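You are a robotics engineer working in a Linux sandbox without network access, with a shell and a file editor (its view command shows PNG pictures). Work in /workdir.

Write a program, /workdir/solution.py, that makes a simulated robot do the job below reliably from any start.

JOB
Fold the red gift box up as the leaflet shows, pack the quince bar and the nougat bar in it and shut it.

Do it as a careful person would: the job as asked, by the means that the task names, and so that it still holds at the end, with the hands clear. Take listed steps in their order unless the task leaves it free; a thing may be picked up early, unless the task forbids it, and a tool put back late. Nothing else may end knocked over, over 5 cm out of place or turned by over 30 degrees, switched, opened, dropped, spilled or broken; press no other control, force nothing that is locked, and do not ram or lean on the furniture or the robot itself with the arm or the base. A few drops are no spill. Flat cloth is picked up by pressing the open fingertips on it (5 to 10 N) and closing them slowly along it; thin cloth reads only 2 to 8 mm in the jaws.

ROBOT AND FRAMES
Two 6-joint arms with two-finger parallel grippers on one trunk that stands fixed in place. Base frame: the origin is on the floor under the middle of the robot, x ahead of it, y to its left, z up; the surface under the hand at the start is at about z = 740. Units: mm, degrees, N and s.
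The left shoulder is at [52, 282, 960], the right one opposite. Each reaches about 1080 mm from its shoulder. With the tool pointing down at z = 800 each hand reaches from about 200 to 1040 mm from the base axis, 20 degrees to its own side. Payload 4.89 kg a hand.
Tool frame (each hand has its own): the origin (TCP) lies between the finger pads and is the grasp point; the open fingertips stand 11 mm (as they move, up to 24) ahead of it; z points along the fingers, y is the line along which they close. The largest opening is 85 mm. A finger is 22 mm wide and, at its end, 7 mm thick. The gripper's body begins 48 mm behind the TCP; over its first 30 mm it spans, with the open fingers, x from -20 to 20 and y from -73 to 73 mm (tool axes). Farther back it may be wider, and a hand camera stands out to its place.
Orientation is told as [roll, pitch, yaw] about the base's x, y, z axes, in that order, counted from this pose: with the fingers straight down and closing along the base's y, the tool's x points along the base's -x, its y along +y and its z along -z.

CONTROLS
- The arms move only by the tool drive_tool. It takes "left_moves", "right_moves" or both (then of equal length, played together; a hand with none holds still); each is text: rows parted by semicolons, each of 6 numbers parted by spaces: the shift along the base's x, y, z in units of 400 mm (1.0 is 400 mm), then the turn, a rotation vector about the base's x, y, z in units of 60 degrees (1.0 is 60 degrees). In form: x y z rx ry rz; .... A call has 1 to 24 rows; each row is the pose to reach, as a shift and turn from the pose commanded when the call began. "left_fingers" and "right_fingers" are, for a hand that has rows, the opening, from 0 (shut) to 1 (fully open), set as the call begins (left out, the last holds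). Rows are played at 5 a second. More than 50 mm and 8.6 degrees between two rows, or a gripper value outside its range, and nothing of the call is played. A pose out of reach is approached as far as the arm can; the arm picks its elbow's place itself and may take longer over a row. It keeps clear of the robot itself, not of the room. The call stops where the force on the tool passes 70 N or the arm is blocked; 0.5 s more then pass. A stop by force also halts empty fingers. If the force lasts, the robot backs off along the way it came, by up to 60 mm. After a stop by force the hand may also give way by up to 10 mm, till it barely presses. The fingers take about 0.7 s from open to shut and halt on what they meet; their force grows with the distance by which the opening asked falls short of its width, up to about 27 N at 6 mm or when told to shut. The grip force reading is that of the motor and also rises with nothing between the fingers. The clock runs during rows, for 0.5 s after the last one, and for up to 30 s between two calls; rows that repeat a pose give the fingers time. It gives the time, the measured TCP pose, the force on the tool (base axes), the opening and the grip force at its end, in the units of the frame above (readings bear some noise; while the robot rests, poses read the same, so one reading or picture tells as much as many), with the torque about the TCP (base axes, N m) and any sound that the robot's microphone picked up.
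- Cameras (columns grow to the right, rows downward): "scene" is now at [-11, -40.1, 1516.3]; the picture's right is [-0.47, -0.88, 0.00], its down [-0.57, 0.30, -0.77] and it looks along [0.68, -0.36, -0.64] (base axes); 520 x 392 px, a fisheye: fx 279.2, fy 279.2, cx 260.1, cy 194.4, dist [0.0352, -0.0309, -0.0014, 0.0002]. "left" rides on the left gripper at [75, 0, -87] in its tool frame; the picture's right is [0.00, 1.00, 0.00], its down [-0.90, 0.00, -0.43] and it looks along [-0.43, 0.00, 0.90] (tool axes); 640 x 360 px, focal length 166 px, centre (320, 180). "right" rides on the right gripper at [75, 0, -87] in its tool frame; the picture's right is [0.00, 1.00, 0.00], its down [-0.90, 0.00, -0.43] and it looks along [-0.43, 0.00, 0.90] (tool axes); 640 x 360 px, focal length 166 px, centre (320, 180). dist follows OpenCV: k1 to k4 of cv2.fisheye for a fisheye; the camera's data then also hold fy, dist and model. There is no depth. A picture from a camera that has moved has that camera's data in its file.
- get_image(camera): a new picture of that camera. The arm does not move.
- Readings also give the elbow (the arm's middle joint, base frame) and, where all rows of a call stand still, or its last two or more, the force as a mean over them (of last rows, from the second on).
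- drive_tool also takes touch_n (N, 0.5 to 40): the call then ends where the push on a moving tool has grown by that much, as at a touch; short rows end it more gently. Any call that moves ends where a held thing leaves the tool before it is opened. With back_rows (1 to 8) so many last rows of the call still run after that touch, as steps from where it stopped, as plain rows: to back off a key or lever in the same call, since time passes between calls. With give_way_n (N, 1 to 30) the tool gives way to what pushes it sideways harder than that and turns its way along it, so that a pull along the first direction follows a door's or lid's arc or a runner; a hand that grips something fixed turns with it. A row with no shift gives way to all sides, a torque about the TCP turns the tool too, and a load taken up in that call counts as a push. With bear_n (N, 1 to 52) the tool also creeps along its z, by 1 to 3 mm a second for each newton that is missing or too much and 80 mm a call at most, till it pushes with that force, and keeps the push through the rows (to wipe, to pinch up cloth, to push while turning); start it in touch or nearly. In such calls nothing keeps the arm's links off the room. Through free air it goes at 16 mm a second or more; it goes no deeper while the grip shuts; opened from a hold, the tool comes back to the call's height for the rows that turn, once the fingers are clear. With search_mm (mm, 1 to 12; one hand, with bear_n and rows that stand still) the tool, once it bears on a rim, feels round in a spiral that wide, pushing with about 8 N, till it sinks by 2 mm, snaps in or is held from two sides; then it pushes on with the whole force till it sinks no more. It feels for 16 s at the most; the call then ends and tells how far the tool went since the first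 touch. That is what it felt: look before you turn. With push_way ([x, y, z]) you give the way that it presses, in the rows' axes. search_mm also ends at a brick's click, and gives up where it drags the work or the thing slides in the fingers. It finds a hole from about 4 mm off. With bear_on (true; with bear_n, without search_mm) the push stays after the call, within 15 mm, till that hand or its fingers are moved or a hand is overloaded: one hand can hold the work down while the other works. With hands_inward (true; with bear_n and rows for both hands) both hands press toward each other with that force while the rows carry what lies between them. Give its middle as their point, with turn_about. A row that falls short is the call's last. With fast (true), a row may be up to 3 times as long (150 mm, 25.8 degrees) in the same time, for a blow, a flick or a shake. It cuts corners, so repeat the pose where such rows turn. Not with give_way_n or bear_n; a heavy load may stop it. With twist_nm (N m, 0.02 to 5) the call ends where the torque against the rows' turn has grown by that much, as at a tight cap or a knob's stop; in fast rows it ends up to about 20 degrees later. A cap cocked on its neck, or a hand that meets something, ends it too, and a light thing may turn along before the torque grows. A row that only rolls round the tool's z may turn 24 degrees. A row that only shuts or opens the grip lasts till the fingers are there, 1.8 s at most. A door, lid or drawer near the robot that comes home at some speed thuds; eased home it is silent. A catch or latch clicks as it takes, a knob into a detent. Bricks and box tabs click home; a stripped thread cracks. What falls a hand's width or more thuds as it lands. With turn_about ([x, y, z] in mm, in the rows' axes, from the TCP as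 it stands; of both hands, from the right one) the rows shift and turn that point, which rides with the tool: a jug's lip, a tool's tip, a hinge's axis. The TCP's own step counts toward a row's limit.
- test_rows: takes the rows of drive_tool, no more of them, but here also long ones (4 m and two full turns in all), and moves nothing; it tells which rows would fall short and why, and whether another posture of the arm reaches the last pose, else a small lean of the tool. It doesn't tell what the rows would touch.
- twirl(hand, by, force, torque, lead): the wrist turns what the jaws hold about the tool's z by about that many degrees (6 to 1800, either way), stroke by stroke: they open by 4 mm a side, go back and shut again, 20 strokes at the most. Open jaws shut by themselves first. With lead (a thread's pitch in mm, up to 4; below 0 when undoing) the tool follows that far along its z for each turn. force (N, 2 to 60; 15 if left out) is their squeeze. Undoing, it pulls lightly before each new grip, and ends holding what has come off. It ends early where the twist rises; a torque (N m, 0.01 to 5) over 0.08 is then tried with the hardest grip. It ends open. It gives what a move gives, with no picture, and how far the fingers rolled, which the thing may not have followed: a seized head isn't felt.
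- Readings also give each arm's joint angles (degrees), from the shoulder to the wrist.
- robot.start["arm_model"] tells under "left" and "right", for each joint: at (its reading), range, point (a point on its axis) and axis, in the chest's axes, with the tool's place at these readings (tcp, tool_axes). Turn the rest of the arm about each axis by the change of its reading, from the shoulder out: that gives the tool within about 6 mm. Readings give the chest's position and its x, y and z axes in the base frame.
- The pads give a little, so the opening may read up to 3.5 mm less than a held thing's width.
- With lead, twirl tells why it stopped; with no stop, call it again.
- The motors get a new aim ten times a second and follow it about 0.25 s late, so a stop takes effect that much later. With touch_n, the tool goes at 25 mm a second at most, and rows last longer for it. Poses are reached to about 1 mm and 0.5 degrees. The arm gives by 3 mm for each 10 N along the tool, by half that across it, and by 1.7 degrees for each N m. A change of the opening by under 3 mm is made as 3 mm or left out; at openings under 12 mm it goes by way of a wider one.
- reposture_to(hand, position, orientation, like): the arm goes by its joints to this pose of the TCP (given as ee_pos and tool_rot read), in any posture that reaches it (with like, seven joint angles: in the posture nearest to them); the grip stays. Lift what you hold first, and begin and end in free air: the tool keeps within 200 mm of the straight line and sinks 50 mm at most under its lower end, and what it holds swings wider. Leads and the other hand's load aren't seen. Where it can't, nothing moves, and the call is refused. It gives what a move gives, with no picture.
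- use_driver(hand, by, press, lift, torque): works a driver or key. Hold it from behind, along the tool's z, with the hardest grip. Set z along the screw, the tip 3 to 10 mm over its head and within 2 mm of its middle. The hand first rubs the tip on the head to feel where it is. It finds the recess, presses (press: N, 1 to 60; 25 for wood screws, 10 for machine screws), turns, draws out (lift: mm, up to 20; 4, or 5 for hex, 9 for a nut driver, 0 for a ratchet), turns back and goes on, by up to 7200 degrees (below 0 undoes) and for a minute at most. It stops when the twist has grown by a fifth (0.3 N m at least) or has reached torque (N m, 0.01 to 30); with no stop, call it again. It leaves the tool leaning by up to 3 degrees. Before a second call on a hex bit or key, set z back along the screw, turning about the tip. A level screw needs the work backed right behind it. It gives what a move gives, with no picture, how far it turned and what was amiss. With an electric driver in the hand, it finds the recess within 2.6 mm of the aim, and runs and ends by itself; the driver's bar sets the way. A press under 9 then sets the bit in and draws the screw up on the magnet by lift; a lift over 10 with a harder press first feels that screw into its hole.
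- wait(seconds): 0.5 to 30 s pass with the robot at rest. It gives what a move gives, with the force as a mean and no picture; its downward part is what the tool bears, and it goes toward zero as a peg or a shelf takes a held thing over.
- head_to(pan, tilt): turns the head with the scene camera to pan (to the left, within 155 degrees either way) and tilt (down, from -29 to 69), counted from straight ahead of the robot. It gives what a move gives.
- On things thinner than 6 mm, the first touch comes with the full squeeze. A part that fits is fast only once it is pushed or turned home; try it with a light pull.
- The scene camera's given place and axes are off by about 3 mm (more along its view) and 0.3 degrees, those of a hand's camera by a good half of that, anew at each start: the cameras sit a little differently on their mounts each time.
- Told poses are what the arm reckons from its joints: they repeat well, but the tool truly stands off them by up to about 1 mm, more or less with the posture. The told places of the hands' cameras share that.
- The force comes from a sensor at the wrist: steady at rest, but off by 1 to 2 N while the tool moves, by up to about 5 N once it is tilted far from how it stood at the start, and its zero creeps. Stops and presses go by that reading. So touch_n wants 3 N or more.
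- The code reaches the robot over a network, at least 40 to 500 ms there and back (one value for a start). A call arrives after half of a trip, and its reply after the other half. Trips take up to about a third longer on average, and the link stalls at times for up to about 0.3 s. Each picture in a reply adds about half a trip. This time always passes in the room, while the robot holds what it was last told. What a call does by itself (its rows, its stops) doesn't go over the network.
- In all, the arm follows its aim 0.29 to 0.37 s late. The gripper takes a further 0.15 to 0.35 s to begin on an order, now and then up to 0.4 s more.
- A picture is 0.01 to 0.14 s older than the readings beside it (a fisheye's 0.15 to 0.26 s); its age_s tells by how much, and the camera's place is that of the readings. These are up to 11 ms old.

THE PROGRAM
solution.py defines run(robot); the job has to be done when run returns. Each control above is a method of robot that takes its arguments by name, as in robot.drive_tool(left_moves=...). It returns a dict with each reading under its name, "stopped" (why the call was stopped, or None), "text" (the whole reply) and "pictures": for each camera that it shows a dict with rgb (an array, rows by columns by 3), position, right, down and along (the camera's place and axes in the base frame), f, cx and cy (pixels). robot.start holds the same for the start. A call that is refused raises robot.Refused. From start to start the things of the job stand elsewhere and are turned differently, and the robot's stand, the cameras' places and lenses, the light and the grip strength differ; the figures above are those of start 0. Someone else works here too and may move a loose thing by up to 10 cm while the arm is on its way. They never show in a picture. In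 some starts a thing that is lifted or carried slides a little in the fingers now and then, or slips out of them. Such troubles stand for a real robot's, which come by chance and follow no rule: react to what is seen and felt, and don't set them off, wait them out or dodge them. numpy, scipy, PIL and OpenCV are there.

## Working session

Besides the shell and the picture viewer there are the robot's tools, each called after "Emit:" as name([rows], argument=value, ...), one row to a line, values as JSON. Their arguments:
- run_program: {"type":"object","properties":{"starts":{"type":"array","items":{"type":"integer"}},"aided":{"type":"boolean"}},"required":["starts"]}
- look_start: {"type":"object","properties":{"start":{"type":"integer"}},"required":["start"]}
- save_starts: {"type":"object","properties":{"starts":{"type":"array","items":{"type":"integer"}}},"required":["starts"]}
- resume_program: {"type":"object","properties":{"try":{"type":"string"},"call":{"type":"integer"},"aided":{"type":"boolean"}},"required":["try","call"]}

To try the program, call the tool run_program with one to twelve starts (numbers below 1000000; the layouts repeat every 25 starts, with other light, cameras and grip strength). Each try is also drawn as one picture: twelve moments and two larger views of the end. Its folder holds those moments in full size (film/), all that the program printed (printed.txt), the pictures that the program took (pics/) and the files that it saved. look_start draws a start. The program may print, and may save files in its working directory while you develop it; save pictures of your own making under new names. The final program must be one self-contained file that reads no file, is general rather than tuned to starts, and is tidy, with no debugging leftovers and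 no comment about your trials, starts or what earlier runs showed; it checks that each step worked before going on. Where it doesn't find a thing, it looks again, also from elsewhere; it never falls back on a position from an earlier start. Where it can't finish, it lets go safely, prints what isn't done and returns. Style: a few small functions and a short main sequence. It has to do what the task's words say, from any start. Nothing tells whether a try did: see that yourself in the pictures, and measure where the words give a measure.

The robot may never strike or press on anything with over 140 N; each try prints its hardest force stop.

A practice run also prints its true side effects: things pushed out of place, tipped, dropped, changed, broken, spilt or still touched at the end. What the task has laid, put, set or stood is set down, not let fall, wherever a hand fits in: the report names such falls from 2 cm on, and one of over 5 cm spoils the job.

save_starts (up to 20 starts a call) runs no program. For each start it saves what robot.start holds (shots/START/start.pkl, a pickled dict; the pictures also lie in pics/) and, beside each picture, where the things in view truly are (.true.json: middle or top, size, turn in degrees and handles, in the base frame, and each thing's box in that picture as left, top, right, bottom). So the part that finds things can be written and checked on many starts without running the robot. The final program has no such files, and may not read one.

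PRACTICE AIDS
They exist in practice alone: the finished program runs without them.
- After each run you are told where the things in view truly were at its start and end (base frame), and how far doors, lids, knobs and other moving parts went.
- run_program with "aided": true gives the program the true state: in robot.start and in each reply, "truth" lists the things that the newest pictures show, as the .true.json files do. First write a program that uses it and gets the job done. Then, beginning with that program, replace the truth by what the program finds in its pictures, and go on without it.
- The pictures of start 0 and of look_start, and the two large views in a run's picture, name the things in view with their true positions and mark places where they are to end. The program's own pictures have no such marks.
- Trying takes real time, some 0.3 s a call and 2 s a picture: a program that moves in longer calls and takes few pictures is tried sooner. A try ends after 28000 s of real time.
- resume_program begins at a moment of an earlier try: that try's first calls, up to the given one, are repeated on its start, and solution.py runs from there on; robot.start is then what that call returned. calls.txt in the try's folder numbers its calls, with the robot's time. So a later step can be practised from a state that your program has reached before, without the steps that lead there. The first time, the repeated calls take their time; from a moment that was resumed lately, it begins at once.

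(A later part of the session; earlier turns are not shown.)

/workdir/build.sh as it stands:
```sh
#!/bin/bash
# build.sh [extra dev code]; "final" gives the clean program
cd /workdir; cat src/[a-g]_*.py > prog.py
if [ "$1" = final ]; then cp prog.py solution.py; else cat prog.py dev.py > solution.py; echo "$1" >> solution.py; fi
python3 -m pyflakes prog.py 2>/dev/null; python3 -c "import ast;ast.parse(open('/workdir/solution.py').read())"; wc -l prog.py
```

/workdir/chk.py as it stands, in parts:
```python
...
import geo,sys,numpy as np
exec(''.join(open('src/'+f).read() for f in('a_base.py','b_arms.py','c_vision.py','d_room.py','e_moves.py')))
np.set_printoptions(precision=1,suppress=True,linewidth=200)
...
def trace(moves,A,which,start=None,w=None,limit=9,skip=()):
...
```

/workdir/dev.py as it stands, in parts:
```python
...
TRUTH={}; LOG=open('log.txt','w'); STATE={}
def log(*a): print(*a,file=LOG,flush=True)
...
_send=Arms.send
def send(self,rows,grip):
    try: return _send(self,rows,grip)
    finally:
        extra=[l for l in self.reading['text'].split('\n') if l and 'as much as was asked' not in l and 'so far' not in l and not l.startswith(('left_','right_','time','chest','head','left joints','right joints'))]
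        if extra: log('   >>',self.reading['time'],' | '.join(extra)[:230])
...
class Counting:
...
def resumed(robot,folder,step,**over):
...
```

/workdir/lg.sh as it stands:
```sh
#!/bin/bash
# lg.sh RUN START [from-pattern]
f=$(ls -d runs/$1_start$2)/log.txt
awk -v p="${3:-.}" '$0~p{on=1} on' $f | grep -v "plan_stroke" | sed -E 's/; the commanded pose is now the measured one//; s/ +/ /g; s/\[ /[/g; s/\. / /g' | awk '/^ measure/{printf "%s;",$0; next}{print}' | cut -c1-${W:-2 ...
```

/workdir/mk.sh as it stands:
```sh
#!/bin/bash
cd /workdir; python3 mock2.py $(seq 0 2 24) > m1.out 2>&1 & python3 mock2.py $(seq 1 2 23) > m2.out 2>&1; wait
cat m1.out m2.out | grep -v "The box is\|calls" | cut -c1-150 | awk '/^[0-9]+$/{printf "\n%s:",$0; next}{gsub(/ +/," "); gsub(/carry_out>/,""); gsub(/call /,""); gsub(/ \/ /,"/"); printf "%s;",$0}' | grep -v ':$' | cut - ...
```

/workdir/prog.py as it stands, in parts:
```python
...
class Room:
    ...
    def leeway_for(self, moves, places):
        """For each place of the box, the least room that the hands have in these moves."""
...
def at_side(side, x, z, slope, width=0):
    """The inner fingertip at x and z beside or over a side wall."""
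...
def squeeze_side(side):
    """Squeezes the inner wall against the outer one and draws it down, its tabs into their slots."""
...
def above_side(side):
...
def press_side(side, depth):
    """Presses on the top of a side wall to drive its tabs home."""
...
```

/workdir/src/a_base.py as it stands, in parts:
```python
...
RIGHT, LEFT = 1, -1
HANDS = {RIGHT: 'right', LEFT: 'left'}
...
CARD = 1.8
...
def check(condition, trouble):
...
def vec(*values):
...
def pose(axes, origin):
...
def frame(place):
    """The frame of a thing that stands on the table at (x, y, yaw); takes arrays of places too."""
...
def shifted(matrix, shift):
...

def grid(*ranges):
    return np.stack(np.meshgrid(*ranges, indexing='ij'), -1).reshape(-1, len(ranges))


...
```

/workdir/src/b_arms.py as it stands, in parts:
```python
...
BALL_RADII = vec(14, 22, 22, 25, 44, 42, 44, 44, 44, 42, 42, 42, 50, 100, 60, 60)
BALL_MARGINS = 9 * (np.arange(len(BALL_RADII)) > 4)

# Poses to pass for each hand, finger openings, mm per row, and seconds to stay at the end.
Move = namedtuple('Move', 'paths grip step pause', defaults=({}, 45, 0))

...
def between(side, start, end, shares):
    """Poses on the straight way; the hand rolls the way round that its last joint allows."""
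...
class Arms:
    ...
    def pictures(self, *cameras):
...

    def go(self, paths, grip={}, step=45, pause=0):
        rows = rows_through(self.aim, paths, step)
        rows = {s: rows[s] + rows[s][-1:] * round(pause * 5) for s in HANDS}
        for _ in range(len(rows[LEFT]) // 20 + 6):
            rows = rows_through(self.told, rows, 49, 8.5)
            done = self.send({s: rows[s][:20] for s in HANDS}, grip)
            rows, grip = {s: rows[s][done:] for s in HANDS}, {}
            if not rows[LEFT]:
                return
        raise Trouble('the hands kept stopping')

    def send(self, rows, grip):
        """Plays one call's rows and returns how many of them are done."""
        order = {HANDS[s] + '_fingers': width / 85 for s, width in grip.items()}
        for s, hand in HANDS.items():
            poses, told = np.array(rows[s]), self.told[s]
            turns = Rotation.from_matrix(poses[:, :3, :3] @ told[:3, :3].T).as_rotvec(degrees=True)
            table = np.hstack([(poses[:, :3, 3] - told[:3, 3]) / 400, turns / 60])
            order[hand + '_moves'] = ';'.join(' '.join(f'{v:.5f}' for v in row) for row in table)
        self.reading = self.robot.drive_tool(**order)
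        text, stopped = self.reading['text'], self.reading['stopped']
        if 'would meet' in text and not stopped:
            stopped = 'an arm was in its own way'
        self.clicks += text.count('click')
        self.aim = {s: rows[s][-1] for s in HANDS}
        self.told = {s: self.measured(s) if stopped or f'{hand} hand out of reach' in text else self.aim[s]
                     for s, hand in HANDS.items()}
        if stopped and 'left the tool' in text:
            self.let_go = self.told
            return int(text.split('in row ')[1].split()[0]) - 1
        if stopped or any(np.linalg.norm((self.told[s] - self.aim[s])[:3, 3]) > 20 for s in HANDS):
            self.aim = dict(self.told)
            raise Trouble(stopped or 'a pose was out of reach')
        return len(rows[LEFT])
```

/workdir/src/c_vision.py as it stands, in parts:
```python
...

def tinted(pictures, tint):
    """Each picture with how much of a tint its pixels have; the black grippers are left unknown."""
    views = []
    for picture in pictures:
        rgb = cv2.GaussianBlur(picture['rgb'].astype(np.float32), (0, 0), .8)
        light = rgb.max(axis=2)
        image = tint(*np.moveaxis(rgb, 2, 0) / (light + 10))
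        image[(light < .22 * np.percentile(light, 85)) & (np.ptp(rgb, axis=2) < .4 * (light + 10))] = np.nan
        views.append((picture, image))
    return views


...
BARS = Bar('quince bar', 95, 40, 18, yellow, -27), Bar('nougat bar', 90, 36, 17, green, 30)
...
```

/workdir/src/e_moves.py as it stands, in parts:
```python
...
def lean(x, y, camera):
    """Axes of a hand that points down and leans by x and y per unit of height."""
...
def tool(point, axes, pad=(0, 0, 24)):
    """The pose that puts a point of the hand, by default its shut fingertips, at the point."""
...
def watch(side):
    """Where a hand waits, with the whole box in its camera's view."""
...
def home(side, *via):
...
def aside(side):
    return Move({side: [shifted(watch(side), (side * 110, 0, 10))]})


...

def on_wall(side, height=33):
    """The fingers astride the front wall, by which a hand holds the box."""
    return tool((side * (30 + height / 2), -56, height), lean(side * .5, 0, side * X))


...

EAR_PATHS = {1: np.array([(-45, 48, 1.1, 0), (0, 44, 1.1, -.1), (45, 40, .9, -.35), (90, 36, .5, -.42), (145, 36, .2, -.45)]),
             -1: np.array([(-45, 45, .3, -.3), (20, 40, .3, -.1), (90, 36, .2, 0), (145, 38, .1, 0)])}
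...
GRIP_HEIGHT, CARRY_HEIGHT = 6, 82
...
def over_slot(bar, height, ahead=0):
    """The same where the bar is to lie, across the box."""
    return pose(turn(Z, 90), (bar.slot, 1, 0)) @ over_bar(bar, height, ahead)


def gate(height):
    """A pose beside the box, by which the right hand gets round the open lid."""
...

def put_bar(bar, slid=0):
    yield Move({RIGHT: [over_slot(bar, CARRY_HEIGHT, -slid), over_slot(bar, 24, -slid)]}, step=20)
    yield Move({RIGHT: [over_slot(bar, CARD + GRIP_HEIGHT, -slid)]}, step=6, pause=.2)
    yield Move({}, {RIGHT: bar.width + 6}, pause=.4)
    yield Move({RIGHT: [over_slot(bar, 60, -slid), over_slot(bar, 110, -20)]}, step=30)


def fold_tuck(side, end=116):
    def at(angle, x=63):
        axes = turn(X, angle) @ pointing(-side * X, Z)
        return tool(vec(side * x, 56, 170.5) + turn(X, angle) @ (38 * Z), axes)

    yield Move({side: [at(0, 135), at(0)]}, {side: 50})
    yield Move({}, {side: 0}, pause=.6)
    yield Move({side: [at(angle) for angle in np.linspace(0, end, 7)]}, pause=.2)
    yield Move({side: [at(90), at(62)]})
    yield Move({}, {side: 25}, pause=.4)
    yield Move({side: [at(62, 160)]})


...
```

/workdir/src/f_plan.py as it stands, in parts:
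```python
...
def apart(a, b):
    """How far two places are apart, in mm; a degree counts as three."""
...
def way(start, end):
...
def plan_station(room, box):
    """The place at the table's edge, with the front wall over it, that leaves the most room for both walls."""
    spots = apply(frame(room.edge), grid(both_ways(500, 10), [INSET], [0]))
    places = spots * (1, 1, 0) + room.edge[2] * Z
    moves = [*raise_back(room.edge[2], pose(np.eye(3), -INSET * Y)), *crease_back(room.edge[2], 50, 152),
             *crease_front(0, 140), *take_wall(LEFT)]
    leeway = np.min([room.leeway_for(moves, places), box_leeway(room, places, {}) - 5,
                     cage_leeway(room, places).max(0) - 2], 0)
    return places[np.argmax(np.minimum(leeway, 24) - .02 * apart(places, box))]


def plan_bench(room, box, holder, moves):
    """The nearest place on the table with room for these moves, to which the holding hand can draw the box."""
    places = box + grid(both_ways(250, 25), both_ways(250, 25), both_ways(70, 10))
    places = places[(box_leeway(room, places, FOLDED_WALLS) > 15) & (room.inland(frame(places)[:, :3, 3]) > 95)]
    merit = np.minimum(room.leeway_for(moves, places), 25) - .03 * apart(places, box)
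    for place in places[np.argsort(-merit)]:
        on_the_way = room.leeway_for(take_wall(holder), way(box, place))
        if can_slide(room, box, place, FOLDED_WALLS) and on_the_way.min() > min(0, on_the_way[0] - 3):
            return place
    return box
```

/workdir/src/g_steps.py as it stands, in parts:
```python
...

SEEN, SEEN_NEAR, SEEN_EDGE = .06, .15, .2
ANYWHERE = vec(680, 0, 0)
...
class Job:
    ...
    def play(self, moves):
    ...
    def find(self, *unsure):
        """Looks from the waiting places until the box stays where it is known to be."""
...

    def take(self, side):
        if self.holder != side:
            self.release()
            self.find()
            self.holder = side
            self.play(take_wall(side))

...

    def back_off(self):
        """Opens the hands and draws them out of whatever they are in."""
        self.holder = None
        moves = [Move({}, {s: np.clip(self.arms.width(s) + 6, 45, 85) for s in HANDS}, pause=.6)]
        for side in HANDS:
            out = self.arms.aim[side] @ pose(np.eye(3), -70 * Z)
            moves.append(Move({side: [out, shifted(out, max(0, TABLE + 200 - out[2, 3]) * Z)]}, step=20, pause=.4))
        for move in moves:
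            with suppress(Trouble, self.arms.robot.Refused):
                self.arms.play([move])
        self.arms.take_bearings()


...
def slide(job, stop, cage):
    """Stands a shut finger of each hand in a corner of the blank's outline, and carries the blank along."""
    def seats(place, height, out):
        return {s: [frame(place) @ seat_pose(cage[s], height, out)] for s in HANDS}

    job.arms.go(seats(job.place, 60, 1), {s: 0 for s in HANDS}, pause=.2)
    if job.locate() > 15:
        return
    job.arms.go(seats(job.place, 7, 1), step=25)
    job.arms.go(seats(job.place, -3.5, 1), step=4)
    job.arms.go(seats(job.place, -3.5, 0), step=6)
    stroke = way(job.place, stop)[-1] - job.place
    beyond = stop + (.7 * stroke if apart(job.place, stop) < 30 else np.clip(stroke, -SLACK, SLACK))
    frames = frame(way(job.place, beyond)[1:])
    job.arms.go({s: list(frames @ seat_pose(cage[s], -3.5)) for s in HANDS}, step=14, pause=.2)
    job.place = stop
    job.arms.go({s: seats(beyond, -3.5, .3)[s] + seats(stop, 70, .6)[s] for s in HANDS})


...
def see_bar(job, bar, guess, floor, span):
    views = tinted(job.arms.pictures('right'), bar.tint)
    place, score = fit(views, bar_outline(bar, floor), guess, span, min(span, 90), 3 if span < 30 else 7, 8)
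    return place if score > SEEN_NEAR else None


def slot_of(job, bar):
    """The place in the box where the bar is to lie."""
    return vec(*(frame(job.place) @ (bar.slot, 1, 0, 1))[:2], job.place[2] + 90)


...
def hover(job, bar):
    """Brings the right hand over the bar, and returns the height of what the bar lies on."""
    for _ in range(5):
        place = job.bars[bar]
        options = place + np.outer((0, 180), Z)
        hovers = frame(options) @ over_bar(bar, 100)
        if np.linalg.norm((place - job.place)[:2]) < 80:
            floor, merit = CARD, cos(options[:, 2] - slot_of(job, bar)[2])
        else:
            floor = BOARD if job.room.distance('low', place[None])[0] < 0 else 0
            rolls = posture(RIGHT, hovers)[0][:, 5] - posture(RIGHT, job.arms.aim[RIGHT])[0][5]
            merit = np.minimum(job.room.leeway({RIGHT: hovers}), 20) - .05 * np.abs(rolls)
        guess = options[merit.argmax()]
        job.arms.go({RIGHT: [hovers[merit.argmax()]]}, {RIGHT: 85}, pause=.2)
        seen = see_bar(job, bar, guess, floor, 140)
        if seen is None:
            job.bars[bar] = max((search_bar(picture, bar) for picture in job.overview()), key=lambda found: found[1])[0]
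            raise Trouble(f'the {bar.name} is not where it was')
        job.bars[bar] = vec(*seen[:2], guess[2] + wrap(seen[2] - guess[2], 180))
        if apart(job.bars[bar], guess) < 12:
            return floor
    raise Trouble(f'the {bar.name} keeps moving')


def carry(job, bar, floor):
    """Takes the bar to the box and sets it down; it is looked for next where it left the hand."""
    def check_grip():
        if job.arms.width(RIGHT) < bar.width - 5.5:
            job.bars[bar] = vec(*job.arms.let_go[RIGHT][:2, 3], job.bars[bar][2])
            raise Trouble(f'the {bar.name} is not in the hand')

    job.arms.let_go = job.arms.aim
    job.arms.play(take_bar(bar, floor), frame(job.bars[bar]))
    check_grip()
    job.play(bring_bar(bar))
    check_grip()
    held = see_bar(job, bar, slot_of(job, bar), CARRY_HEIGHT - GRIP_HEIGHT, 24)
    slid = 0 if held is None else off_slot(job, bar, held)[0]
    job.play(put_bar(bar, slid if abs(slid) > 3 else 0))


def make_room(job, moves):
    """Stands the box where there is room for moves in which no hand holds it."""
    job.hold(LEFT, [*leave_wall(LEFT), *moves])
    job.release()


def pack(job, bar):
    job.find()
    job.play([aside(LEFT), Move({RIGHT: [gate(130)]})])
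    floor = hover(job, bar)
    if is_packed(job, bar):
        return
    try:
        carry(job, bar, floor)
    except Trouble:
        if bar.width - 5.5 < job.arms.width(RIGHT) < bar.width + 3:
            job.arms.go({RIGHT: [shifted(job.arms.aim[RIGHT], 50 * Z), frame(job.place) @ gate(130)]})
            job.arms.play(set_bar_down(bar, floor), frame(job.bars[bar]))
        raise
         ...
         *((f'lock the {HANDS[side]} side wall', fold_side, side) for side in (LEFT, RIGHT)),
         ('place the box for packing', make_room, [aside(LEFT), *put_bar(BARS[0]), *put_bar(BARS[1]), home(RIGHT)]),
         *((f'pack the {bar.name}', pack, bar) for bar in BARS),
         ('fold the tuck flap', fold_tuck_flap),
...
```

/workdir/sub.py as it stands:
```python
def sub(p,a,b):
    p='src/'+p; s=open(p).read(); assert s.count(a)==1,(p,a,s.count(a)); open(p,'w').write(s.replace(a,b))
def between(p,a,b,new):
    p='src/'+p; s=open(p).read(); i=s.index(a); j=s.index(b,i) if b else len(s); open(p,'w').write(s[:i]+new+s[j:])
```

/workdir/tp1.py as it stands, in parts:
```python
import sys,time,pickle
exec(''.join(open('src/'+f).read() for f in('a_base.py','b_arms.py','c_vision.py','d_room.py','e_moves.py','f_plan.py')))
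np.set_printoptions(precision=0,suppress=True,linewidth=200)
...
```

```bash
cd /workdir && cp -r src src_w8 && cat > ed1.py <<'E'
from sub import *
sub('b_arms.py',"BALL_MARGINS = 9 * (np.arange(len(BALL_RADII)) > 4)","BALL_MARGINS = vec(0, 0, 0, 0, 0, 9, 9, 9, 9, 9, 9, 9, 9, 17, 9, 9)")
sub('b_arms.py',"""# Poses to pass for each hand, finger openings, mm per row, and seconds to stay at the end.
Move = namedtuple('Move', 'paths grip step pause', defaults=({}, 45, 0))""",
"""# Poses to pass for each hand, finger openings, mm per row, seconds to stay at the end, and a push in N that stops it.
Move = namedtuple('Move', 'paths grip step pause touch', defaults=({}, 45, 0, None))""")
sub('b_arms.py',"def go(self, paths, grip={}, step=45, pause=0):\n","def go(self, paths, grip={}, step=45, pause=0, touch=None):\n        order = {HANDS[s] + '_fingers': width / 85 for s, width in grip.items()}\n")
sub('b_arms.py',"""            done = self.send({s: rows[s][:20] for s in HANDS}, grip)
            rows, grip = {s: rows[s][done:] for s in HANDS}, {}
""","""            done = self.send({s: rows[s][:20] for s in HANDS}, {**order, 'touch_n': touch} if touch else order)
            rows, order = {s: rows[s][done:] for s in HANDS}, {}
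""")
sub('b_arms.py',"def send(self, rows, grip):","def send(self, rows, order):")
sub('b_arms.py',"""        order = {HANDS[s] + '_fingers': width / 85 for s, width in grip.items()}
        for s, hand in HANDS.items():""","""        for s, hand in HANDS.items():""")
sub('c_vision.py','def tinted(pictures, tint):','def tinted(pictures, tint, greyness=.4):')
sub('c_vision.py','< .4 * (light + 10))] = np.nan','< greyness * (light + 10))] = np.nan')
sub('a_base.py','''def grid(*ranges):''','''def drawn_back(matrix, distance):
    return shifted(matrix, -distance * matrix[:3, 2])


def grid(*ranges):''')
sub('e_moves.py',"""    return Move({side: [shifted(watch(side), (side * 110, 0, 10))]})
""","""    return shifted(watch(side), (side * 110, 40, 10))
""")
between('e_moves.py','def on_wall(','EAR_PATHS =','''def on_wall(side, x=46):
    """The fingers astride the front wall, by which a hand holds the box."""
    return tool((side * x, -56, 33), lean(side * .5, 0, side * X))


def take_wall(side, grip):
    yield Move({side: [drawn_back(grip, 48), grip], -side: [aside(-side)]}, {side: 45})
    yield Move({}, {side: 0}, pause=.6)


def leave_wall(side, grip):
    yield Move({}, {side: 45}, pause=.4)
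    yield home(side, drawn_back(grip, 48), shifted(drawn_back(grip, 52), -20 * Y))


''')
between('e_moves.py','def put_bar(','def fold_tuck(','''def put_bar(bar):
    yield Move({RIGHT: [over_slot(bar, CARRY_HEIGHT), over_slot(bar, 24)]}, step=5, touch=10)
    yield Move({RIGHT: [over_slot(bar, CARD + GRIP_HEIGHT)]}, step=6, pause=.2)
    yield Move({}, {RIGHT: bar.width + 6}, pause=.4)
    yield Move({RIGHT: [over_slot(bar, 60), over_slot(bar, 110, -20)]}, step=30)


''')
sub('e_moves.py',"(bar.slot, 1, 0))","(bar.slot, 2, 0))")
sub('f_plan.py',"*take_wall(LEFT)]","*take_wall(LEFT, on_wall(LEFT))]")
sub('f_plan.py',"def plan_bench(room, box, holder, moves):","def plan_bench(room, box, holding, moves):")
sub('f_plan.py',"room.leeway_for(take_wall(holder), way(box, place))","room.leeway_for(holding, way(box, place))")
between('g_steps.py','    def take(self, side):','    def back_off(','''    def grip(self, side):
        """Where a hand holds the box: further along the wall once its own wing stands in the way."""
        return on_wall(side, -14) if ('wing', side) in self.folds else on_wall(side)

    def take(self, side):
        if self.holder != side:
            self.release()
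            self.find()
            self.holder = side
            self.play(take_wall(side, self.grip(side)))

    def hold(self, side, moves):
        """Takes the box by its front wall, draws it to where there is room for the moves, and takes it afresh."""
        self.take(side)
        grip = self.grip(side)
        holding = list(take_wall(side, grip))
        moves = [*holding, home(-side), *moves, *leave_wall(side, grip), *take_wall(-side, self.grip(-side))]
        bench = plan_bench(self.room, self.place, holding, moves)
        if apart(bench, self.place) > 0:
            frames = frame(way(self.place, bench)[1:])
            self.play([Move({-side: [aside(-side)]})])
            self.arms.go({side: list(frames @ grip), -side: list(frames @ aside(-side))}, step=20)
            self.place = bench
            self.release()
            self.take(side)
            check(apart(self.place, bench) < 40, 'the box did not follow the hand')

    def release(self):
        if self.holder:
            holder, self.holder = self.holder, None
            self.play(leave_wall(holder, self.grip(holder)))

''')
sub('g_steps.py',"out = self.arms.aim[side] @ pose(np.eye(3), -70 * Z)","out = drawn_back(self.arms.aim[side], 70)")
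sub('g_steps.py',"step=14, pause=.2)","step=5, pause=.2, touch=15)")
sub('g_steps.py',"SEEN, SEEN_NEAR, SEEN_EDGE = .06, .15, .2","SEEN, SEEN_IN_BOX, SEEN_NEAR, SEEN_EDGE = .06, .09, .15, .2")
sub('g_steps.py',"tinted(job.arms.pictures('right'), bar.tint)","tinted(job.arms.pictures('right'), bar.tint, .25)")
sub('g_steps.py',"if score > SEEN_NEAR else None","if score > (SEEN_IN_BOX if floor == CARD else SEEN_NEAR) else None")
sub('g_steps.py',"(bar.slot, 1, 0, 1)","(bar.slot, 2, 0, 1)")
sub('g_steps.py',"""        if seen is None:
""","""        if seen is None:
            job.play([Move({RIGHT: [gate(130)]})])
""")
between('g_steps.py',"    held = see_bar(","def make_room","    job.play(put_bar(bar))\n\n\n")
sub('g_steps.py',"[*leave_wall(LEFT), *moves]","[*leave_wall(LEFT, job.grip(LEFT)), *moves]")
sub('g_steps.py',"job.play([aside(LEFT), Move({RIGHT: [gate(130)]})])","job.play([Move({LEFT: [aside(LEFT)]}), Move({RIGHT: [gate(130)]})])")
sub('g_steps.py',"make_room, [aside(LEFT), *put_bar(BARS[0]), *put_bar(BARS[1]), home(RIGHT)]),","make_room,\n          [Move({LEFT: [aside(LEFT)]}), *put_bar(BARS[0]), *put_bar(BARS[1]), home(RIGHT)]),")
E
python3 ed1.py && ./build.sh && cat > q22.py <<'E'
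from chk import *
A={'bw':89,'fw':90,**{k+n:90 for k in('be','fe','ow','wt','iw') for n in 'RL'}}
for lid in (-6,0,6):
  T={**A,'tuck':59,'lid':lid,'wR':92,'wL':92}
  for x in (46,-14):
    print(lid,x); g=on_wall(-1,x); trace([*take_wall(-1,g),*leave_wall(-1,g)],T,[0,3],skip=('fw',),limit=10)
E
python3 q22.py
```

```text
1302 prog.py
-6 46
  move 0 left 6/9 wL:k+ 2 | 7/9 wL:k+ 1 | 8/9 wL:k+ 0 | 9/9 wL:k+ 1, wtL:k+ 9, iwL:k+ 9
  move 0 right 
  move 3 left 1/11 wL:k+ 0 | 2/11 wL:k+ 1 | 3/11 wL:k+ 2 | 4/11 wL:k+ 10
-6 -14
  move 0 left 7/11 wL:k+ 9
  move 0 right 
  move 3 left 
0 46
  move 0 left 6/9 wL:k+ 1 | 7/9 wL:k+ 1 | 8/9 wL:k+ 1 | 9/9 wL:k+ 1, wtL:k+ 9, iwL:k+ 9
  move 0 right 
  move 3 left 1/11 wL:k+ 1 | 2/11 wL:k+ 1 | 3/11 wL:k+ 1 | 4/11 wL:k+ 4
0 -14
  move 0 left 7/11 wL:k+ 3
  move 0 right 
  move 3 left 
6 46
  move 0 left 6/9 wL:k+ 0 | 7/9 wL:k+ 1 | 8/9 wL:k+ 1 | 9/9 wL:k+ 1, wtL:k+ 9, iwL:k+ 9
  move 0 right 
  move 3 left 1/11 wL:k+ 1 | 2/11 wL:k+ 1 | 3/11 wL:k+ 0 | 4/11 wL:k+ 2 | 5/11 wL:k+ 9
6 -14
  move 0 left 6/11 tuck:k+ 1 | 7/11 tuck:k+ 5, wL:k+ 4
  move 0 right 
  move 3 left 
```

```bash
cd /workdir && cat > ed2.py <<'E'
from sub import *
between('e_moves.py','def take_wall(','EAR_PATHS =','''def way_to_wall(grip):
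    return [shifted(drawn_back(grip, 52), -25 * Y), drawn_back(grip, 48)]


def take_wall(side, grip):
    yield Move({side: [*way_to_wall(grip), grip], -side: [aside(-side)]}, {side: 45})
    yield Move({}, {side: 0}, pause=.6)


def leave_wall(side, grip):
    yield Move({}, {side: 45}, pause=.4)
    yield home(side, *way_to_wall(grip)[::-1])


''')
E
python3 ed2.py && ./build.sh && python3 q22.py | grep -A3 -- -14 | grep -v right; sed -i 's/def send(self,rows,grip)/def send(self,rows,grip)/' dev.py; (./mk.sh > mk.out 2>&1 &) ; W=200 ./lg.sh 045 86 '#6' | sed -n 1,40p | grep -v "^ t[0-9]* at" | cut -c1-220
```

```text
1306 prog.py
-6 -14
  move 0 left 
  move 3 left 
--
0 -14
  move 0 left 
  move 3 left 
--
6 -14
  move 0 left 
  move 3 left 
#6 lock the left side wall call 140
 plan_bench [670.8 236.8 -84.4] 28
 measure ('back', 78); t317 held q0.21 err [-2.5 1 -0.6] bw=77 fw=90 lbe=88 lfe=89 rbe=88 rfe=89
 measure ('back', 88); t334 held q0.20 err [-1.5 0.9 -0.6] bw=87 fw=90 lbe=88 lfe=89 rbe=88 rfe=89
 >> 362.6 heard: click, click
#7 lock the right side wall call 176
 plan_bench [746.6 263.4 -114.8] 26
 measure ('back', 86); t395 held q0.24 err [-2.4 0.7 0.1] bw=87 fw=90 liw=90 low=90 lwt=90 rbe=87 rfe=89
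 measure ('back', 92); t413 held q0.23 err [-2.4 0.7 0.1] bw=91 fw=91 liw=90 low=90 lwt=90 rbe=87 rfe=89
TROUBLE Trouble('the tabs of a side wall did not click home') call 228
#7 lock the right side wall call 231
 plan_bench [748.1 261.6 -114.5] 23
 measure ('back', 90); t476 held q0.23 err [-1.9 0.3 0.5] bw=91 fw=90 liw=90 low=90 lwt=90 riw=105 row=90 rwt=73
 measure (('outer', 1), 90) (('inner', 1), 180); t476 held q0.23 err [-1.9 0.3 0.5] 
TROUBLE Trouble('the tabs of a side wall did not click home') call 260
#7 lock the right side wall call 263
 plan_bench [748.8 261.9 -114.7] 24
 measure ('back', 90); t530 held q0.25 err [-2.1 -0.1 0.3] 
 measure (('outer', 1), 90) (('inner', 1), 180); t530 held q0.25 err [-2.1 -0.1 0.3] 
TROUBLE Trouble('the tabs of a side wall did not click home') call 292
#7 lock the right side wall call 295
 plan_bench [749.5 261.5 -114.9] 24
 measure ('back', 90); t584 held q0.24 err [-2 0.8 0.1] 
 measure (('outer', 1), 90) (('inner', 1), 180); t584 held q0.24 err [-2 0.8 0.1] 
TROUBLE Trouble('the tabs of a side wall did not click home') call 324
#7 lock the right side wall call 327
 plan_bench [750.3 261 -115.2] 25
 measure ('back', 90); t637 held q0.25 err [-2.4 0.3 -0.2] 
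 measure (('outer', 1), 90) (('inner', 1), 180); t637 held q0.25 err [-2.4 0.3 -0.2] 
 >> 656.3 heard: click, click
#8 place the box for packing call 348
 plan_bench [700.3 211 -95.2] 25
```

```bash
cd /workdir && cat > e9.py <<'E'
def snap(job,tag):
    job.arms.pictures('right'); r=job.arms.reading; B=frame(job.place)[:3,:3]
    g=lambda n:TRUTH.get(n,{}).get('now')
    log('  ',tag,'o/t/i',g('right outer wall'),g('right wall top'),g('right inner wall'),'ears',g('right back ear'),g('right front ear'),'bw',g('back wall'),'fw',g('front wall'),'R',np.round(r['right_ft_force']@B),r['right_gripper_width'],'L',np.round(r['left_ft_force']@B),'z',TRUTH.get('red gift box',{}).get('centre'))
def run(robot):
    job=resumed(Counting(robot),'045_start86',7,holder=None); job.take(LEFT); s=RIGHT
    log(list(TRUTH)); snap(job,'held')
    for name,moves in ('above',above_side(s)),('sq',squeeze_side(s)),('above',above_side(s)),('p10',press_side(s,10)),('p14',press_side(s,14)):
        for i,m in enumerate(moves): job.play([m]); snap(job,name+str(i))
E
./build.sh "$(cat e9.py)"
```

```text
1306 prog.py
```

Emit:
resume_program(try="runs/045_start86", call=231, aided=true)

```text
start 86: the program ran to its end; ended at 501 s after 37 calls; force stops 0; side effects: gift box front is still touched; picture: runs/048_start86/film.png
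truly, at the start (base frame, mm): red gift box middle [703.0, 223.0, 741.0], turned -128.0 degrees; quince bar middle [506.0, -113.0, 757.0], turned 9.0 degrees; red gift box inside top [706.0, 220.0, 742.0], turned -128.0 degrees; nougat bar middle [497.0, -29.0, 756.0], turned 2.0 degrees; sweets board middle [502.0, -71.0, 744.0], turned 6.0 degrees; red gift box left front ear middle [707.0, 364.0, 741.0], turned to -0.0 degrees (shut 90.0, open 0.0); red gift box right inner wall middle [588.0, 77.0, 741.0], turned to 0.0 degrees (shut 90.0, open 0.0); red gift box front wall middle [636.0, 276.0, 741.0], turned to 0.0 degrees (shut 90.0, open 0.0); red gift box right wall top middle [608.0, 102.0, 741.0], turned to 0.0 degrees (shut 90.0, open 0.0); red gift box left outer wall middle [778.0, 318.0, 741.0], turned to -0.0 degrees (shut 90.0, open 0.0); red gift box left wall top middle [798.0, 343.0, 741.0], turned to 0.0 degrees (shut 90.0, open 0.0); red gift box right back ear middle [699.0, 82.0, 741.0], turned to 0.0 degrees (shut 90.0, open 0.0); red gift box left inner wall middle [818.0, 368.0, 741.0], turned to 0.0 degrees (shut 90.0, open 0.0); red gift box right outer wall middle [628.0, 128.0, 741.0], turned to -0.0 degrees (shut 90.0, open 0.0); red gift box right lid wing middle [773.0, 33.0, 741.0], turned to 0.0 degrees (shut 90.0, open 0.0); red gift box right front ear middle [567.0, 186.0, 741.0], turned to -0.0 degrees (shut 90.0, open 0.0)
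truly, at the end (base frame, mm): red gift box middle [748.0, 263.0, 742.0], turned -115.0 degrees; quince bar middle [506.0, -113.0, 757.0], turned 9.0 degrees; red gift box inside top [752.0, 262.0, 743.0], turned -115.0 degrees; nougat bar middle [497.0, -29.0, 756.0], turned 2.0 degrees; red gift box right wall top middle [709.0, 183.0, 802.0], turned to 73.2 degrees (shut 90.0, open 0.0); red gift box front wall middle [697.0, 287.0, 772.0], turned to 90.3 degrees (shut 90.0, open 0.0); red gift box left wall top middle [786.0, 343.0, 804.0], turned to 89.7 degrees (shut 90.0, open 0.0); red gift box right lid wing middle [750.0, 144.0, 857.0], turned to 0.0 degrees (shut 90.0, open 0.0); red gift box left inner wall middle [785.0, 341.0, 774.0], turned to 89.7 degrees (shut 90.0, open 0.0); red gift box left outer wall middle [787.0, 345.0, 774.0], turned to 89.6 degrees (shut 90.0, open 0.0); red gift box right inner wall middle [711.0, 186.0, 773.0], turned to 105.4 degrees (shut 90.0, open 0.0); red gift box right outer wall middle [709.0, 181.0, 771.0], turned to 89.7 degrees (shut 90.0, open 0.0); red gift box lid middle [796.0, 239.0, 857.0], turned to 0.0 degrees (shut 90.0, open 0.0); red gift box back wall middle [798.0, 239.0, 772.0], turned to 91.1 degrees (shut 90.0, open 0.0); red gift box left lid wing middle [841.0, 334.0, 860.0], turned to 0.0 degrees (shut 90.0, open 0.0); red gift box tuck flap middle [794.0, 239.0, 939.0], turned to -0.0 degrees (shut 90.0, open 0.0)
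truly, parts that move: red gift box left front ear turns from 90 (shut) to 0 (open) degrees: -0 at the start, -7 to 164.3 on the way, 89.5 at the end; red gift box right inner wall turns from 90 (shut) to 0 (open) degrees: 0 at the start, 0 to 108 on the way, 105.4 at the end; red gift box front wall turns from 90 (shut) to 0 (open) degrees: 0 at the start, -9.9 to 144.2 on the way, 90.3 at the end; red gift box right wall top turns from 90 (shut) to 0 (open) degrees: 0 at the start, 0 to 102.8 on the way, 73.2 at the end; red gift box left outer wall turns from 90 (shut) to 0 (open) degrees: -0 at the start, -0 to 90.4 on the way, 89.6 at the end; red gift box left wall top turns from 90 (shut) to 0 (open) degrees: 0 at the start, 0 to 103.7 on the way, 89.7 at the end; red gift box right back ear turns from 90 (shut) to 0 (open) degrees: 0 at the start, -23.1 to 162.1 on the way, 89.5 at the end; red gift box left inner wall turns from 90 (shut) to 0 (open) degrees: 0 at the start, 0 to 108 on the way, 89.7 at the end
```

```bash
cd /workdir && cut -c1-200 runs/048_start86/log.txt; cat mk.out
```

```text
  t464 at [ 748.  262. -115.] moved 3 q0.39 err [-2.3  0.9 -0.1] bw=91 fw=90 lfe=90 liw=90 low=90 lwt=90 rfe=90 riw=105 row=90 rwt=73
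['red gift box', 'quince bar', 'inside', 'nougat bar', 'left lid wing', 'right wall top', 'left wall top', 'right lid wing', 'right front ear', 'left front ear', 'tuck flap', 'right inner wall', 'left
   held o/t/i 89.7 73.3 105.1 ears None None bw 91.1 fw 89.9 R [ 3. -3. -0.] 85.2 L [-1.  1.  0.] z [747.0, 260.0, 741.0]
   above0 o/t/i 89.7 73.3 105.0 ears None None bw 91.1 fw 90.0 R [ 3. -3.  0.] 27.5 L [-1.  1.  0.] z [747.0, 260.0, 741.0]
   above1 o/t/i 89.7 73.3 104.9 ears None None bw 91.1 fw 90.2 R [ 1. -0.  0.] 27.5 L [-1.  1.  0.] z [746.0, 260.0, 741.0]
   sq0 o/t/i 89.7 73.3 104.9 ears None None bw 91.1 fw 90.3 R [1. 0. 0.] 27.5 L [-1.  1. -0.] z [746.0, 260.0, 741.0]
   sq1 o/t/i 90.2 72.6 107.7 ears None None bw 91.1 fw 90.3 R [5. 0. 1.] 6.5 L [-4.  0.  0.] z [747.0, 261.0, 741.0]
   sq2 o/t/i 90.3 72.8 107.5 ears None None bw 91.1 fw 90.3 R [ 8. -1. 19.] 6.5 L [-5.  1.  0.] z [747.0, 261.0, 741.0]
   above0 o/t/i 89.7 73.1 105.8 ears None None bw 91.1 fw 90.3 R [ 0. -0.  0.] 28.0 L [-1.  0.  0.] z [746.0, 260.0, 741.0]
   above1 o/t/i 89.7 73.1 105.8 ears None None bw 91.1 fw 90.3 R [ 0. -0. -0.] 28.0 L [-1.  1. -0.] z [746.0, 260.0, 741.0]
   p100 o/t/i 89.7 73.1 105.7 ears None None bw 91.1 fw 90.3 R [ 0. -0. -0.] 0.0 L [-0.  0.  0.] z [746.0, 260.0, 741.0]
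   p101 o/t/i 89.7 73.1 105.7 ears None None bw 91.1 fw 90.3 R [ 0. -0.  1.] 0.0 L [-1. -0.  0.] z [746.0, 260.0, 741.0]
   p102 o/t/i 90.4 73.0 105.8 ears None None bw 91.1 fw 90.3 R [ 3. -2. 19.] 0.0 L [-2.  1.  0.] z [746.0, 260.0, 741.0]
   p103 o/t/i 89.7 73.2 105.5 ears None None bw 91.1 fw 90.3 R [ 0.  0. -0.] 0.0 L [-1.  0.  0.] z [746.0, 260.0, 741.0]
   p140 o/t/i 89.7 73.2 105.5 ears None None bw 91.1 fw 90.3 R [ 1.  0. -0.] 0.0 L [-1. -0.  0.] z [746.0, 260.0, 741.0]
   p141 o/t/i 89.7 73.2 105.5 ears None None bw 91.1 fw 90.3 R [ 0. -0.  0.] 0.0 L [-1. -0. -0.] z [746.0, 260.0, 741.0]
   p142 o/t/i 90.1 73.6 105.0 ears None None bw 91.1 fw 90.2 R [ 2. -1. 24.] 0.0 L [-2.  1. -0.] z [746.0, 260.0, 741.0]
   p143 o/t/i 89.7 73.2 105.4 ears None None bw 91.1 fw 90.3 R [1. 0. 0.] 0.0 L [-1. -0.  0.] z [748.0, 263.0, 742.0]

4: 143 fold_side 18/18 (-14, 'rgap8'); 144 fold_side 1/14 (-7, 'rgap8'); 145 fold_side 1/19 (-4, 'rgap8'); 147 fold_side 18/18 (-14, 'rgap8'); 148 fold_side 1/14 (-7, 'rgap8'); 149 fold_side 1/19 (-4, 'rgap8'); 151 fold_side 18/18 (-14, 'rgap8'); 152 fold_side 1/14 (-7, 'rgap8'); 153 fold_side 1/19 (-4, 'rgap8'); 160 fold_side 1/3 (-8, 'rreach0'); 161 fold_side 1/2 (-3, 'rreach0'); 162 fold_side 1/6 (-3, 'rreach0'); 163 fold_side 1/5 (-3, 'rreach0'); 164 fold_side 1/3 (-2, 'rreach0'); 165 fold_s
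5: 23 start_back_wall 8/8 (-6, 'rjoint2'); 24 start_back_wall 10/10 (2, 'rreach0'); 28 start_back_wall 6/14 (3, 'rgap2'); 37 crease_wall 7/8 (-2, 'rgap2'); 38 crease_wall 4/20 (-6, 'rjoint2');
```

```bash
cd /workdir && for d in runs/04[15]_start* runs/031_start*; do awk -v d=${d#runs/} '/^#[67] /{on=1; printf "\n%s %s ", d, $1} /^#(8|9|1[0-9]) /{on=0} on&&/held/{ if (match($0,/bw=[0-9]+ fw=[0-9]+/)) printf "%s; ", substr($0,RSTART,RLENGTH); if (match($0,/wt=[67][0-9]/)) printf "%s; ", substr($0,RSTART,RLENGTH)} on&&/held/{match($0,/t[0-9]+/); t=substr($0,RSTART+1,RLENGTH-1); match($0,/err \[[^]]*\]/); e=substr($0,RSTART,RLENGTH)} on&&/heard/{printf "click +%d %s", $2-t, e} on&&/TROUBLE/{printf "TROUBLE %s %s", substr($0,17,25), e}' $d/log.txt; done | grep -v "^031" | tr -s ' ' | cut -c1-150
```

```text
041_start51 #6 bw=76 fw=90; bw=87 fw=90; click +44 err [-1.9 0.8 -0.5]
041_start51 #7 bw=87 fw=90; click +32 err [-1.2 0.6 0.3]
041_start53 #6 bw=78 fw=90; bw=87 fw=90; click +39 err [-1. -0.1 -0.2]
041_start53 #7 bw=87 fw=90; bw=91 fw=90; click +26 err [-2.6 0.3 0.4]
041_start55 #6 bw=88 fw=90; click +19 err [ 0.9 0.3 -0.1]
041_start55 #7 bw=87 fw=90; bw=91 fw=90; click +28 err [-2.3 0.4 0.6]
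041_start58 #6 bw=76 fw=90; bw=86 fw=90; click +40 err [-1.6 0.1 -0.3]
041_start58 #7 bw=87 fw=90; TROUBLE 'stopped in row 1 (left h err [-1.3 0.1 0.3]
041_start58 #7 click +18 err [-0.8 0. 0.3]
041_start64 #6 bw=77 fw=90; bw=87 fw=90; click +20 err [-0. -0.3 0.2]
041_start64 #7 bw=87 fw=90; click +30 err [ 0.9 -0.2 0.1]
041_start68 #6 bw=76 fw=90; bw=85 fw=90; click +37 err [-1.5 -0.2 -0.2]
041_start68 #7 bw=87 fw=90; bw=91 fw=90; click +32 err [-2.3 0.2 0.1]
041_start69 #6 bw=75 fw=90; bw=87 fw=90; bw=86 fw=90; click +41 err [ 0.1 0.6 -0.1]
041_start69 #7 bw=87 fw=90; bw=91 fw=91; click +24 err [-2. 0.1 -0.3]
045_start80 #6 bw=76 fw=90; bw=87 fw=90; click +42 err [-1.4 0. -0.4]
045_start80 #7 bw=87 fw=90; click +27 err [-0.2 0.5 -0.3]
045_start86 #6 bw=77 fw=90; bw=87 fw=90; click +28 err [-1.5 0.9 -0.6]
045_start86 #7 bw=87 fw=90; bw=91 fw=91; TROUBLE 'the tabs of a side wall err [-2.4 0.7 0.1]
045_start86 #7 bw=91 fw=90; wt=73; TROUBLE 'the tabs of a side wall err [-1.9 0.3 0.5]
045_start86 #7 TROUBLE 'the tabs of a side wall err [-2.1 -0.1 0.3]
045_start86 #7 TROUBLE 'the tabs of a side wall err [-2. 0.8 0.1]
045_start86 #7 click +19 err [-2.4 0.3 -0.2]
045_start89 #6 bw=77 fw=90; bw=87 fw=90; click +35 err [-0.6 0.5 0.3]
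045_start89 #7 bw=87 fw=90; bw=91 fw=90; TROUBLE 'stopped in row 3 (left h err [-1.7 0.7 -0.3]
045_start89 #7 bw=91 fw=90; click +25 err [-0.9 -0.1 -0.1]
045_start91 #6 bw=76 fw=90; bw=87 fw=90; click +21 err [-1.4 0.1 0.2]
045_start91 #7 bw=87 fw=90; bw=91 fw=90; click +29 err [-1.6 0.6 0.2]
045_start92 #6 bw=76 fw=90; bw=88 fw=90; click +28 err [-0.9 0.7 -0.1]
045_start92 #7 bw=87 fw=90; bw=91 fw=90; click +27 err [-1.6 0. 0. ]
045_start93 #6 bw=79 fw=90; bw=90 fw=90; TROUBLE 'the tabs of a side wall err [-0.2 0.4 0.2]
045_start93 #6 bw=88 fw=90; bw=90 fw=90; click +32 err [ 0.4 -0.6 -0.3]
045_start93 #7 bw=89 fw=90; bw=91 fw=90; click +31 err [-1.8 -0.3 0.4]
045_start99 #6 bw=77 fw=90; bw=87 fw=90; click +22 err [-0.6 -0. -0. ]
045_start99 #7 bw=87 fw=90; click +22 err [ 1.8 -0.3 -0.3]
```

```bash
cd /workdir && cat > e9.py <<'E'
def snap(job,tag):
    job.arms.pictures('right'); r=job.arms.reading; B=frame(job.place)[:3,:3]
    g=lambda n:TRUTH.get(n,{}).get('now')
    log('  ',tag,g('right outer wall'),g('right wall top'),g('right inner wall'),'R',np.round(r['right_ft_force']@B),r['right_gripper_width'],'L',np.round(r['left_ft_force']@B))
def run(robot):
    job=resumed(Counting(robot),'045_start86',7,holder=None); job.take(LEFT); s=RIGHT
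    job.play(above_side(s)); job.play([Move({},{s:0},pause=.4)])
    def at(x,y,z): return shifted(at_side(s,x,z,0),(y+12)*Y)
    job.play([Move({s:[at(88,-12,68)]})])
    for d in 14,18,22,26:
        job.play([Move({s:[at(88,-12,62-d)]},step=4,pause=.4)]); snap(job,'p%d'%d)
        if job.arms.clicks: return
    for x in 91,85,88:
        job.play([Move({s:[at(x,-12,62-22)]},step=2,pause=.4)]); snap(job,'x%d'%x)
        if job.arms.clicks: return
    job.play([Move({s:[at(88,-12,68)]})]); snap(job,'up')
E
./build.sh "$(cat e9.py)"
```

```text
1306 prog.py
```

Emit:
resume_program(try="runs/045_start86", call=231, aided=true)

```text
start 86: the program ran to its end; ended at 493 s after 26 calls; force stops 0; side effects: gift box front is still touched; picture: runs/049_start86/film.png
truly, at the start (base frame, mm): red gift box middle [703.0, 223.0, 741.0], turned -128.0 degrees; quince bar middle [506.0, -113.0, 757.0], turned 9.0 degrees; red gift box inside top [706.0, 220.0, 742.0], turned -128.0 degrees; nougat bar middle [497.0, -29.0, 756.0], turned 2.0 degrees; sweets board middle [502.0, -71.0, 744.0], turned 6.0 degrees; red gift box left front ear middle [707.0, 364.0, 741.0], turned to -0.0 degrees (shut 90.0, open 0.0); red gift box right inner wall middle [588.0, 77.0, 741.0], turned to 0.0 degrees (shut 90.0, open 0.0); red gift box front wall middle [636.0, 276.0, 741.0], turned to 0.0 degrees (shut 90.0, open 0.0); red gift box right wall top middle [608.0, 102.0, 741.0], turned to 0.0 degrees (shut 90.0, open 0.0); red gift box left outer wall middle [778.0, 318.0, 741.0], turned to -0.0 degrees (shut 90.0, open 0.0); red gift box left wall top middle [798.0, 343.0, 741.0], turned to 0.0 degrees (shut 90.0, open 0.0); red gift box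 right back ear middle [699.0, 82.0, 741.0], turned to 0.0 degrees (shut 90.0, open 0.0); red gift box left inner wall middle [818.0, 368.0, 741.0], turned to 0.0 degrees (shut 90.0, open 0.0); red gift box right outer wall middle [628.0, 128.0, 741.0], turned to -0.0 degrees (shut 90.0, open 0.0); red gift box right lid wing middle [773.0, 33.0, 741.0], turned to 0.0 degrees (shut 90.0, open 0.0); red gift box right front ear middle [567.0, 186.0, 741.0], turned to -0.0 degrees (shut 90.0, open 0.0)
truly, at the end (base frame, mm): red gift box middle [747.0, 260.0, 741.0], turned -115.0 degrees; quince bar middle [506.0, -113.0, 757.0], turned 9.0 degrees; red gift box inside top [751.0, 258.0, 742.0], turned -115.0 degrees; nougat bar middle [497.0, -29.0, 756.0], turned 2.0 degrees; red gift box right wall top middle [710.0, 179.0, 802.0], turned to 73.5 degrees (shut 90.0, open 0.0); red gift box right inner wall middle [712.0, 183.0, 773.0], turned to 104.4 degrees (shut 90.0, open 0.0); red gift box right outer wall middle [709.0, 177.0, 771.0], turned to 89.6 degrees (shut 90.0, open 0.0); red gift box front wall middle [697.0, 283.0, 771.0], turned to 90.2 degrees (shut 90.0, open 0.0); red gift box left wall top middle [784.0, 341.0, 801.0], turned to 90.1 degrees (shut 90.0, open 0.0); red gift box left inner wall middle [783.0, 339.0, 772.0], turned to 90.0 degrees (shut 90.0, open 0.0); red gift box left outer wall middle [785.0, 343.0, 771.0], turned to 89.6 degrees (shut 90.0, open 0.0); red gift box right lid wing middle [753.0, 142.0, 857.0], turned to 0.0 degrees (shut 90.0, open 0.0); red gift box lid middle [796.0, 238.0, 856.0], turned to -0.2 degrees (shut 90.0, open 0.0); red gift box back wall middle [798.0, 237.0, 771.0], turned to 91.1 degrees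 (shut 90.0, open 0.0); red gift box left lid wing middle [840.0, 333.0, 857.0], turned to 0.0 degrees (shut 90.0, open 0.0); red gift box tuck flap middle [795.0, 238.0, 938.0], turned to -0.0 degrees (shut 90.0, open 0.0)
truly, parts that move: red gift box left front ear turns from 90 (shut) to 0 (open) degrees: -0 at the start, -0 to -0 on the way, -0 at the end; red gift box right inner wall turns from 90 (shut) to 0 (open) degrees: 0 at the start, 0 to 105.1 on the way, 104.4 at the end; red gift box front wall turns from 90 (shut) to 0 (open) degrees: 0 at the start, 0 to 90.2 on the way, 90.2 at the end; red gift box right wall top turns from 90 (shut) to 0 (open) degrees: 0 at the start, 0 to 74.9 on the way, 73.5 at the end; red gift box left outer wall turns from 90 (shut) to 0 (open) degrees: -0 at the start, -0 to 89.6 on the way, 89.6 at the end; red gift box left wall top turns from 90 (shut) to 0 (open) degrees: 0 at the start, 0 to 90.1 on the way, 90.1 at the end; red gift box right back ear turns from 90 (shut) to 0 (open) degrees: 0 at the start, 0 to 0 on the way, 0 at the end; red gift box left inner wall turns from 90 (shut) to 0 (open) degrees: 0 at the start, 0 to 90.1 on the way, 90 at the end
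```

```bash
cd /workdir && cut -c1-200 runs/049_start86/log.txt
```

```text
  t464 at [ 748.  262. -115.] moved 3 q0.38 err [-2.5  1.4  0.4] bw=91 fw=90 liw=90 low=90 lwt=90 riw=105 row=90 rwt=73
   p14 90.4 73.4 104.7 R [ 5. -1. 26.] 0.0 L [-2.  2. -0.]
   p18 90.5 73.6 104.5 R [ 7. -1. 33.] 0.0 L [-3.  1. -0.]
   p22 90.5 73.7 104.3 R [ 6. -3. 39.] 0.0 L [-2.  1. -0.]
   p26 90.5 73.8 104.2 R [10. -3. 45.] 0.0 L [-3.  2. -0.]
   x91 89.7 74.9 103.1 R [ 3. -2. 40.] 0.0 L [-2.  1. -0.]
   x85 90.6 73.8 104.2 R [16. -4. 41.] 0.0 L [-4.  2. -0.]
   x88 90.5 73.8 104.2 R [ 7. -3. 40.] 0.0 L [-3.  1. -0.]
   up 89.6 73.5 104.4 R [ 0. -0. -0.] 0.0 L [-1. -1. -0.]
```

```bash
cd /workdir && cat > e9.py <<'E'
def snap(job,tag):
    job.arms.pictures('right'); r=job.arms.reading; B=frame(job.place)[:3,:3]
    g=lambda n:TRUTH.get(n,{}).get('now')
    log('  ',tag,g('right outer wall'),g('right wall top'),g('right inner wall'),'bw',g('back wall'),'fw',g('front wall'),'R',np.round(r['right_ft_force']@B),r['right_gripper_width'],'L',np.round(r['left_ft_force']@B))
def run(robot):
    job=resumed(Counting(robot),'045_start86',7,holder=None); job.take(LEFT); s=RIGHT
    job.play(above_side(s)); job.play([Move({},{s:0},pause=.4)])
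    def at(x,y,z): return shifted(at_side(s,x,z,0),(y+12)*Y)
    job.play([Move({s:[at(62,-12,90),at(62,25,45)]})]); snap(job,'in')
    for y in 40,44,48:
        job.play([Move({s:[at(62,y,45)]},step=4,pause=.4)]); snap(job,'y%d'%y)
    job.play([Move({s:[at(62,20,45),at(62,-12,90),at(88,-12,90)]})]); snap(job,'out')
    for name,moves in ('p10',press_side(s,10)),('ab',above_side(s)),('sq',squeeze_side(s)),('above',above_side(s)),('p14',press_side(s,14)):
        for i,m in enumerate(moves):
            job.play([m])
            if i: snap(job,name+str(i))
            if job.arms.clicks: return
E
./build.sh "$(cat e9.py)"
```

```text
1306 prog.py
```

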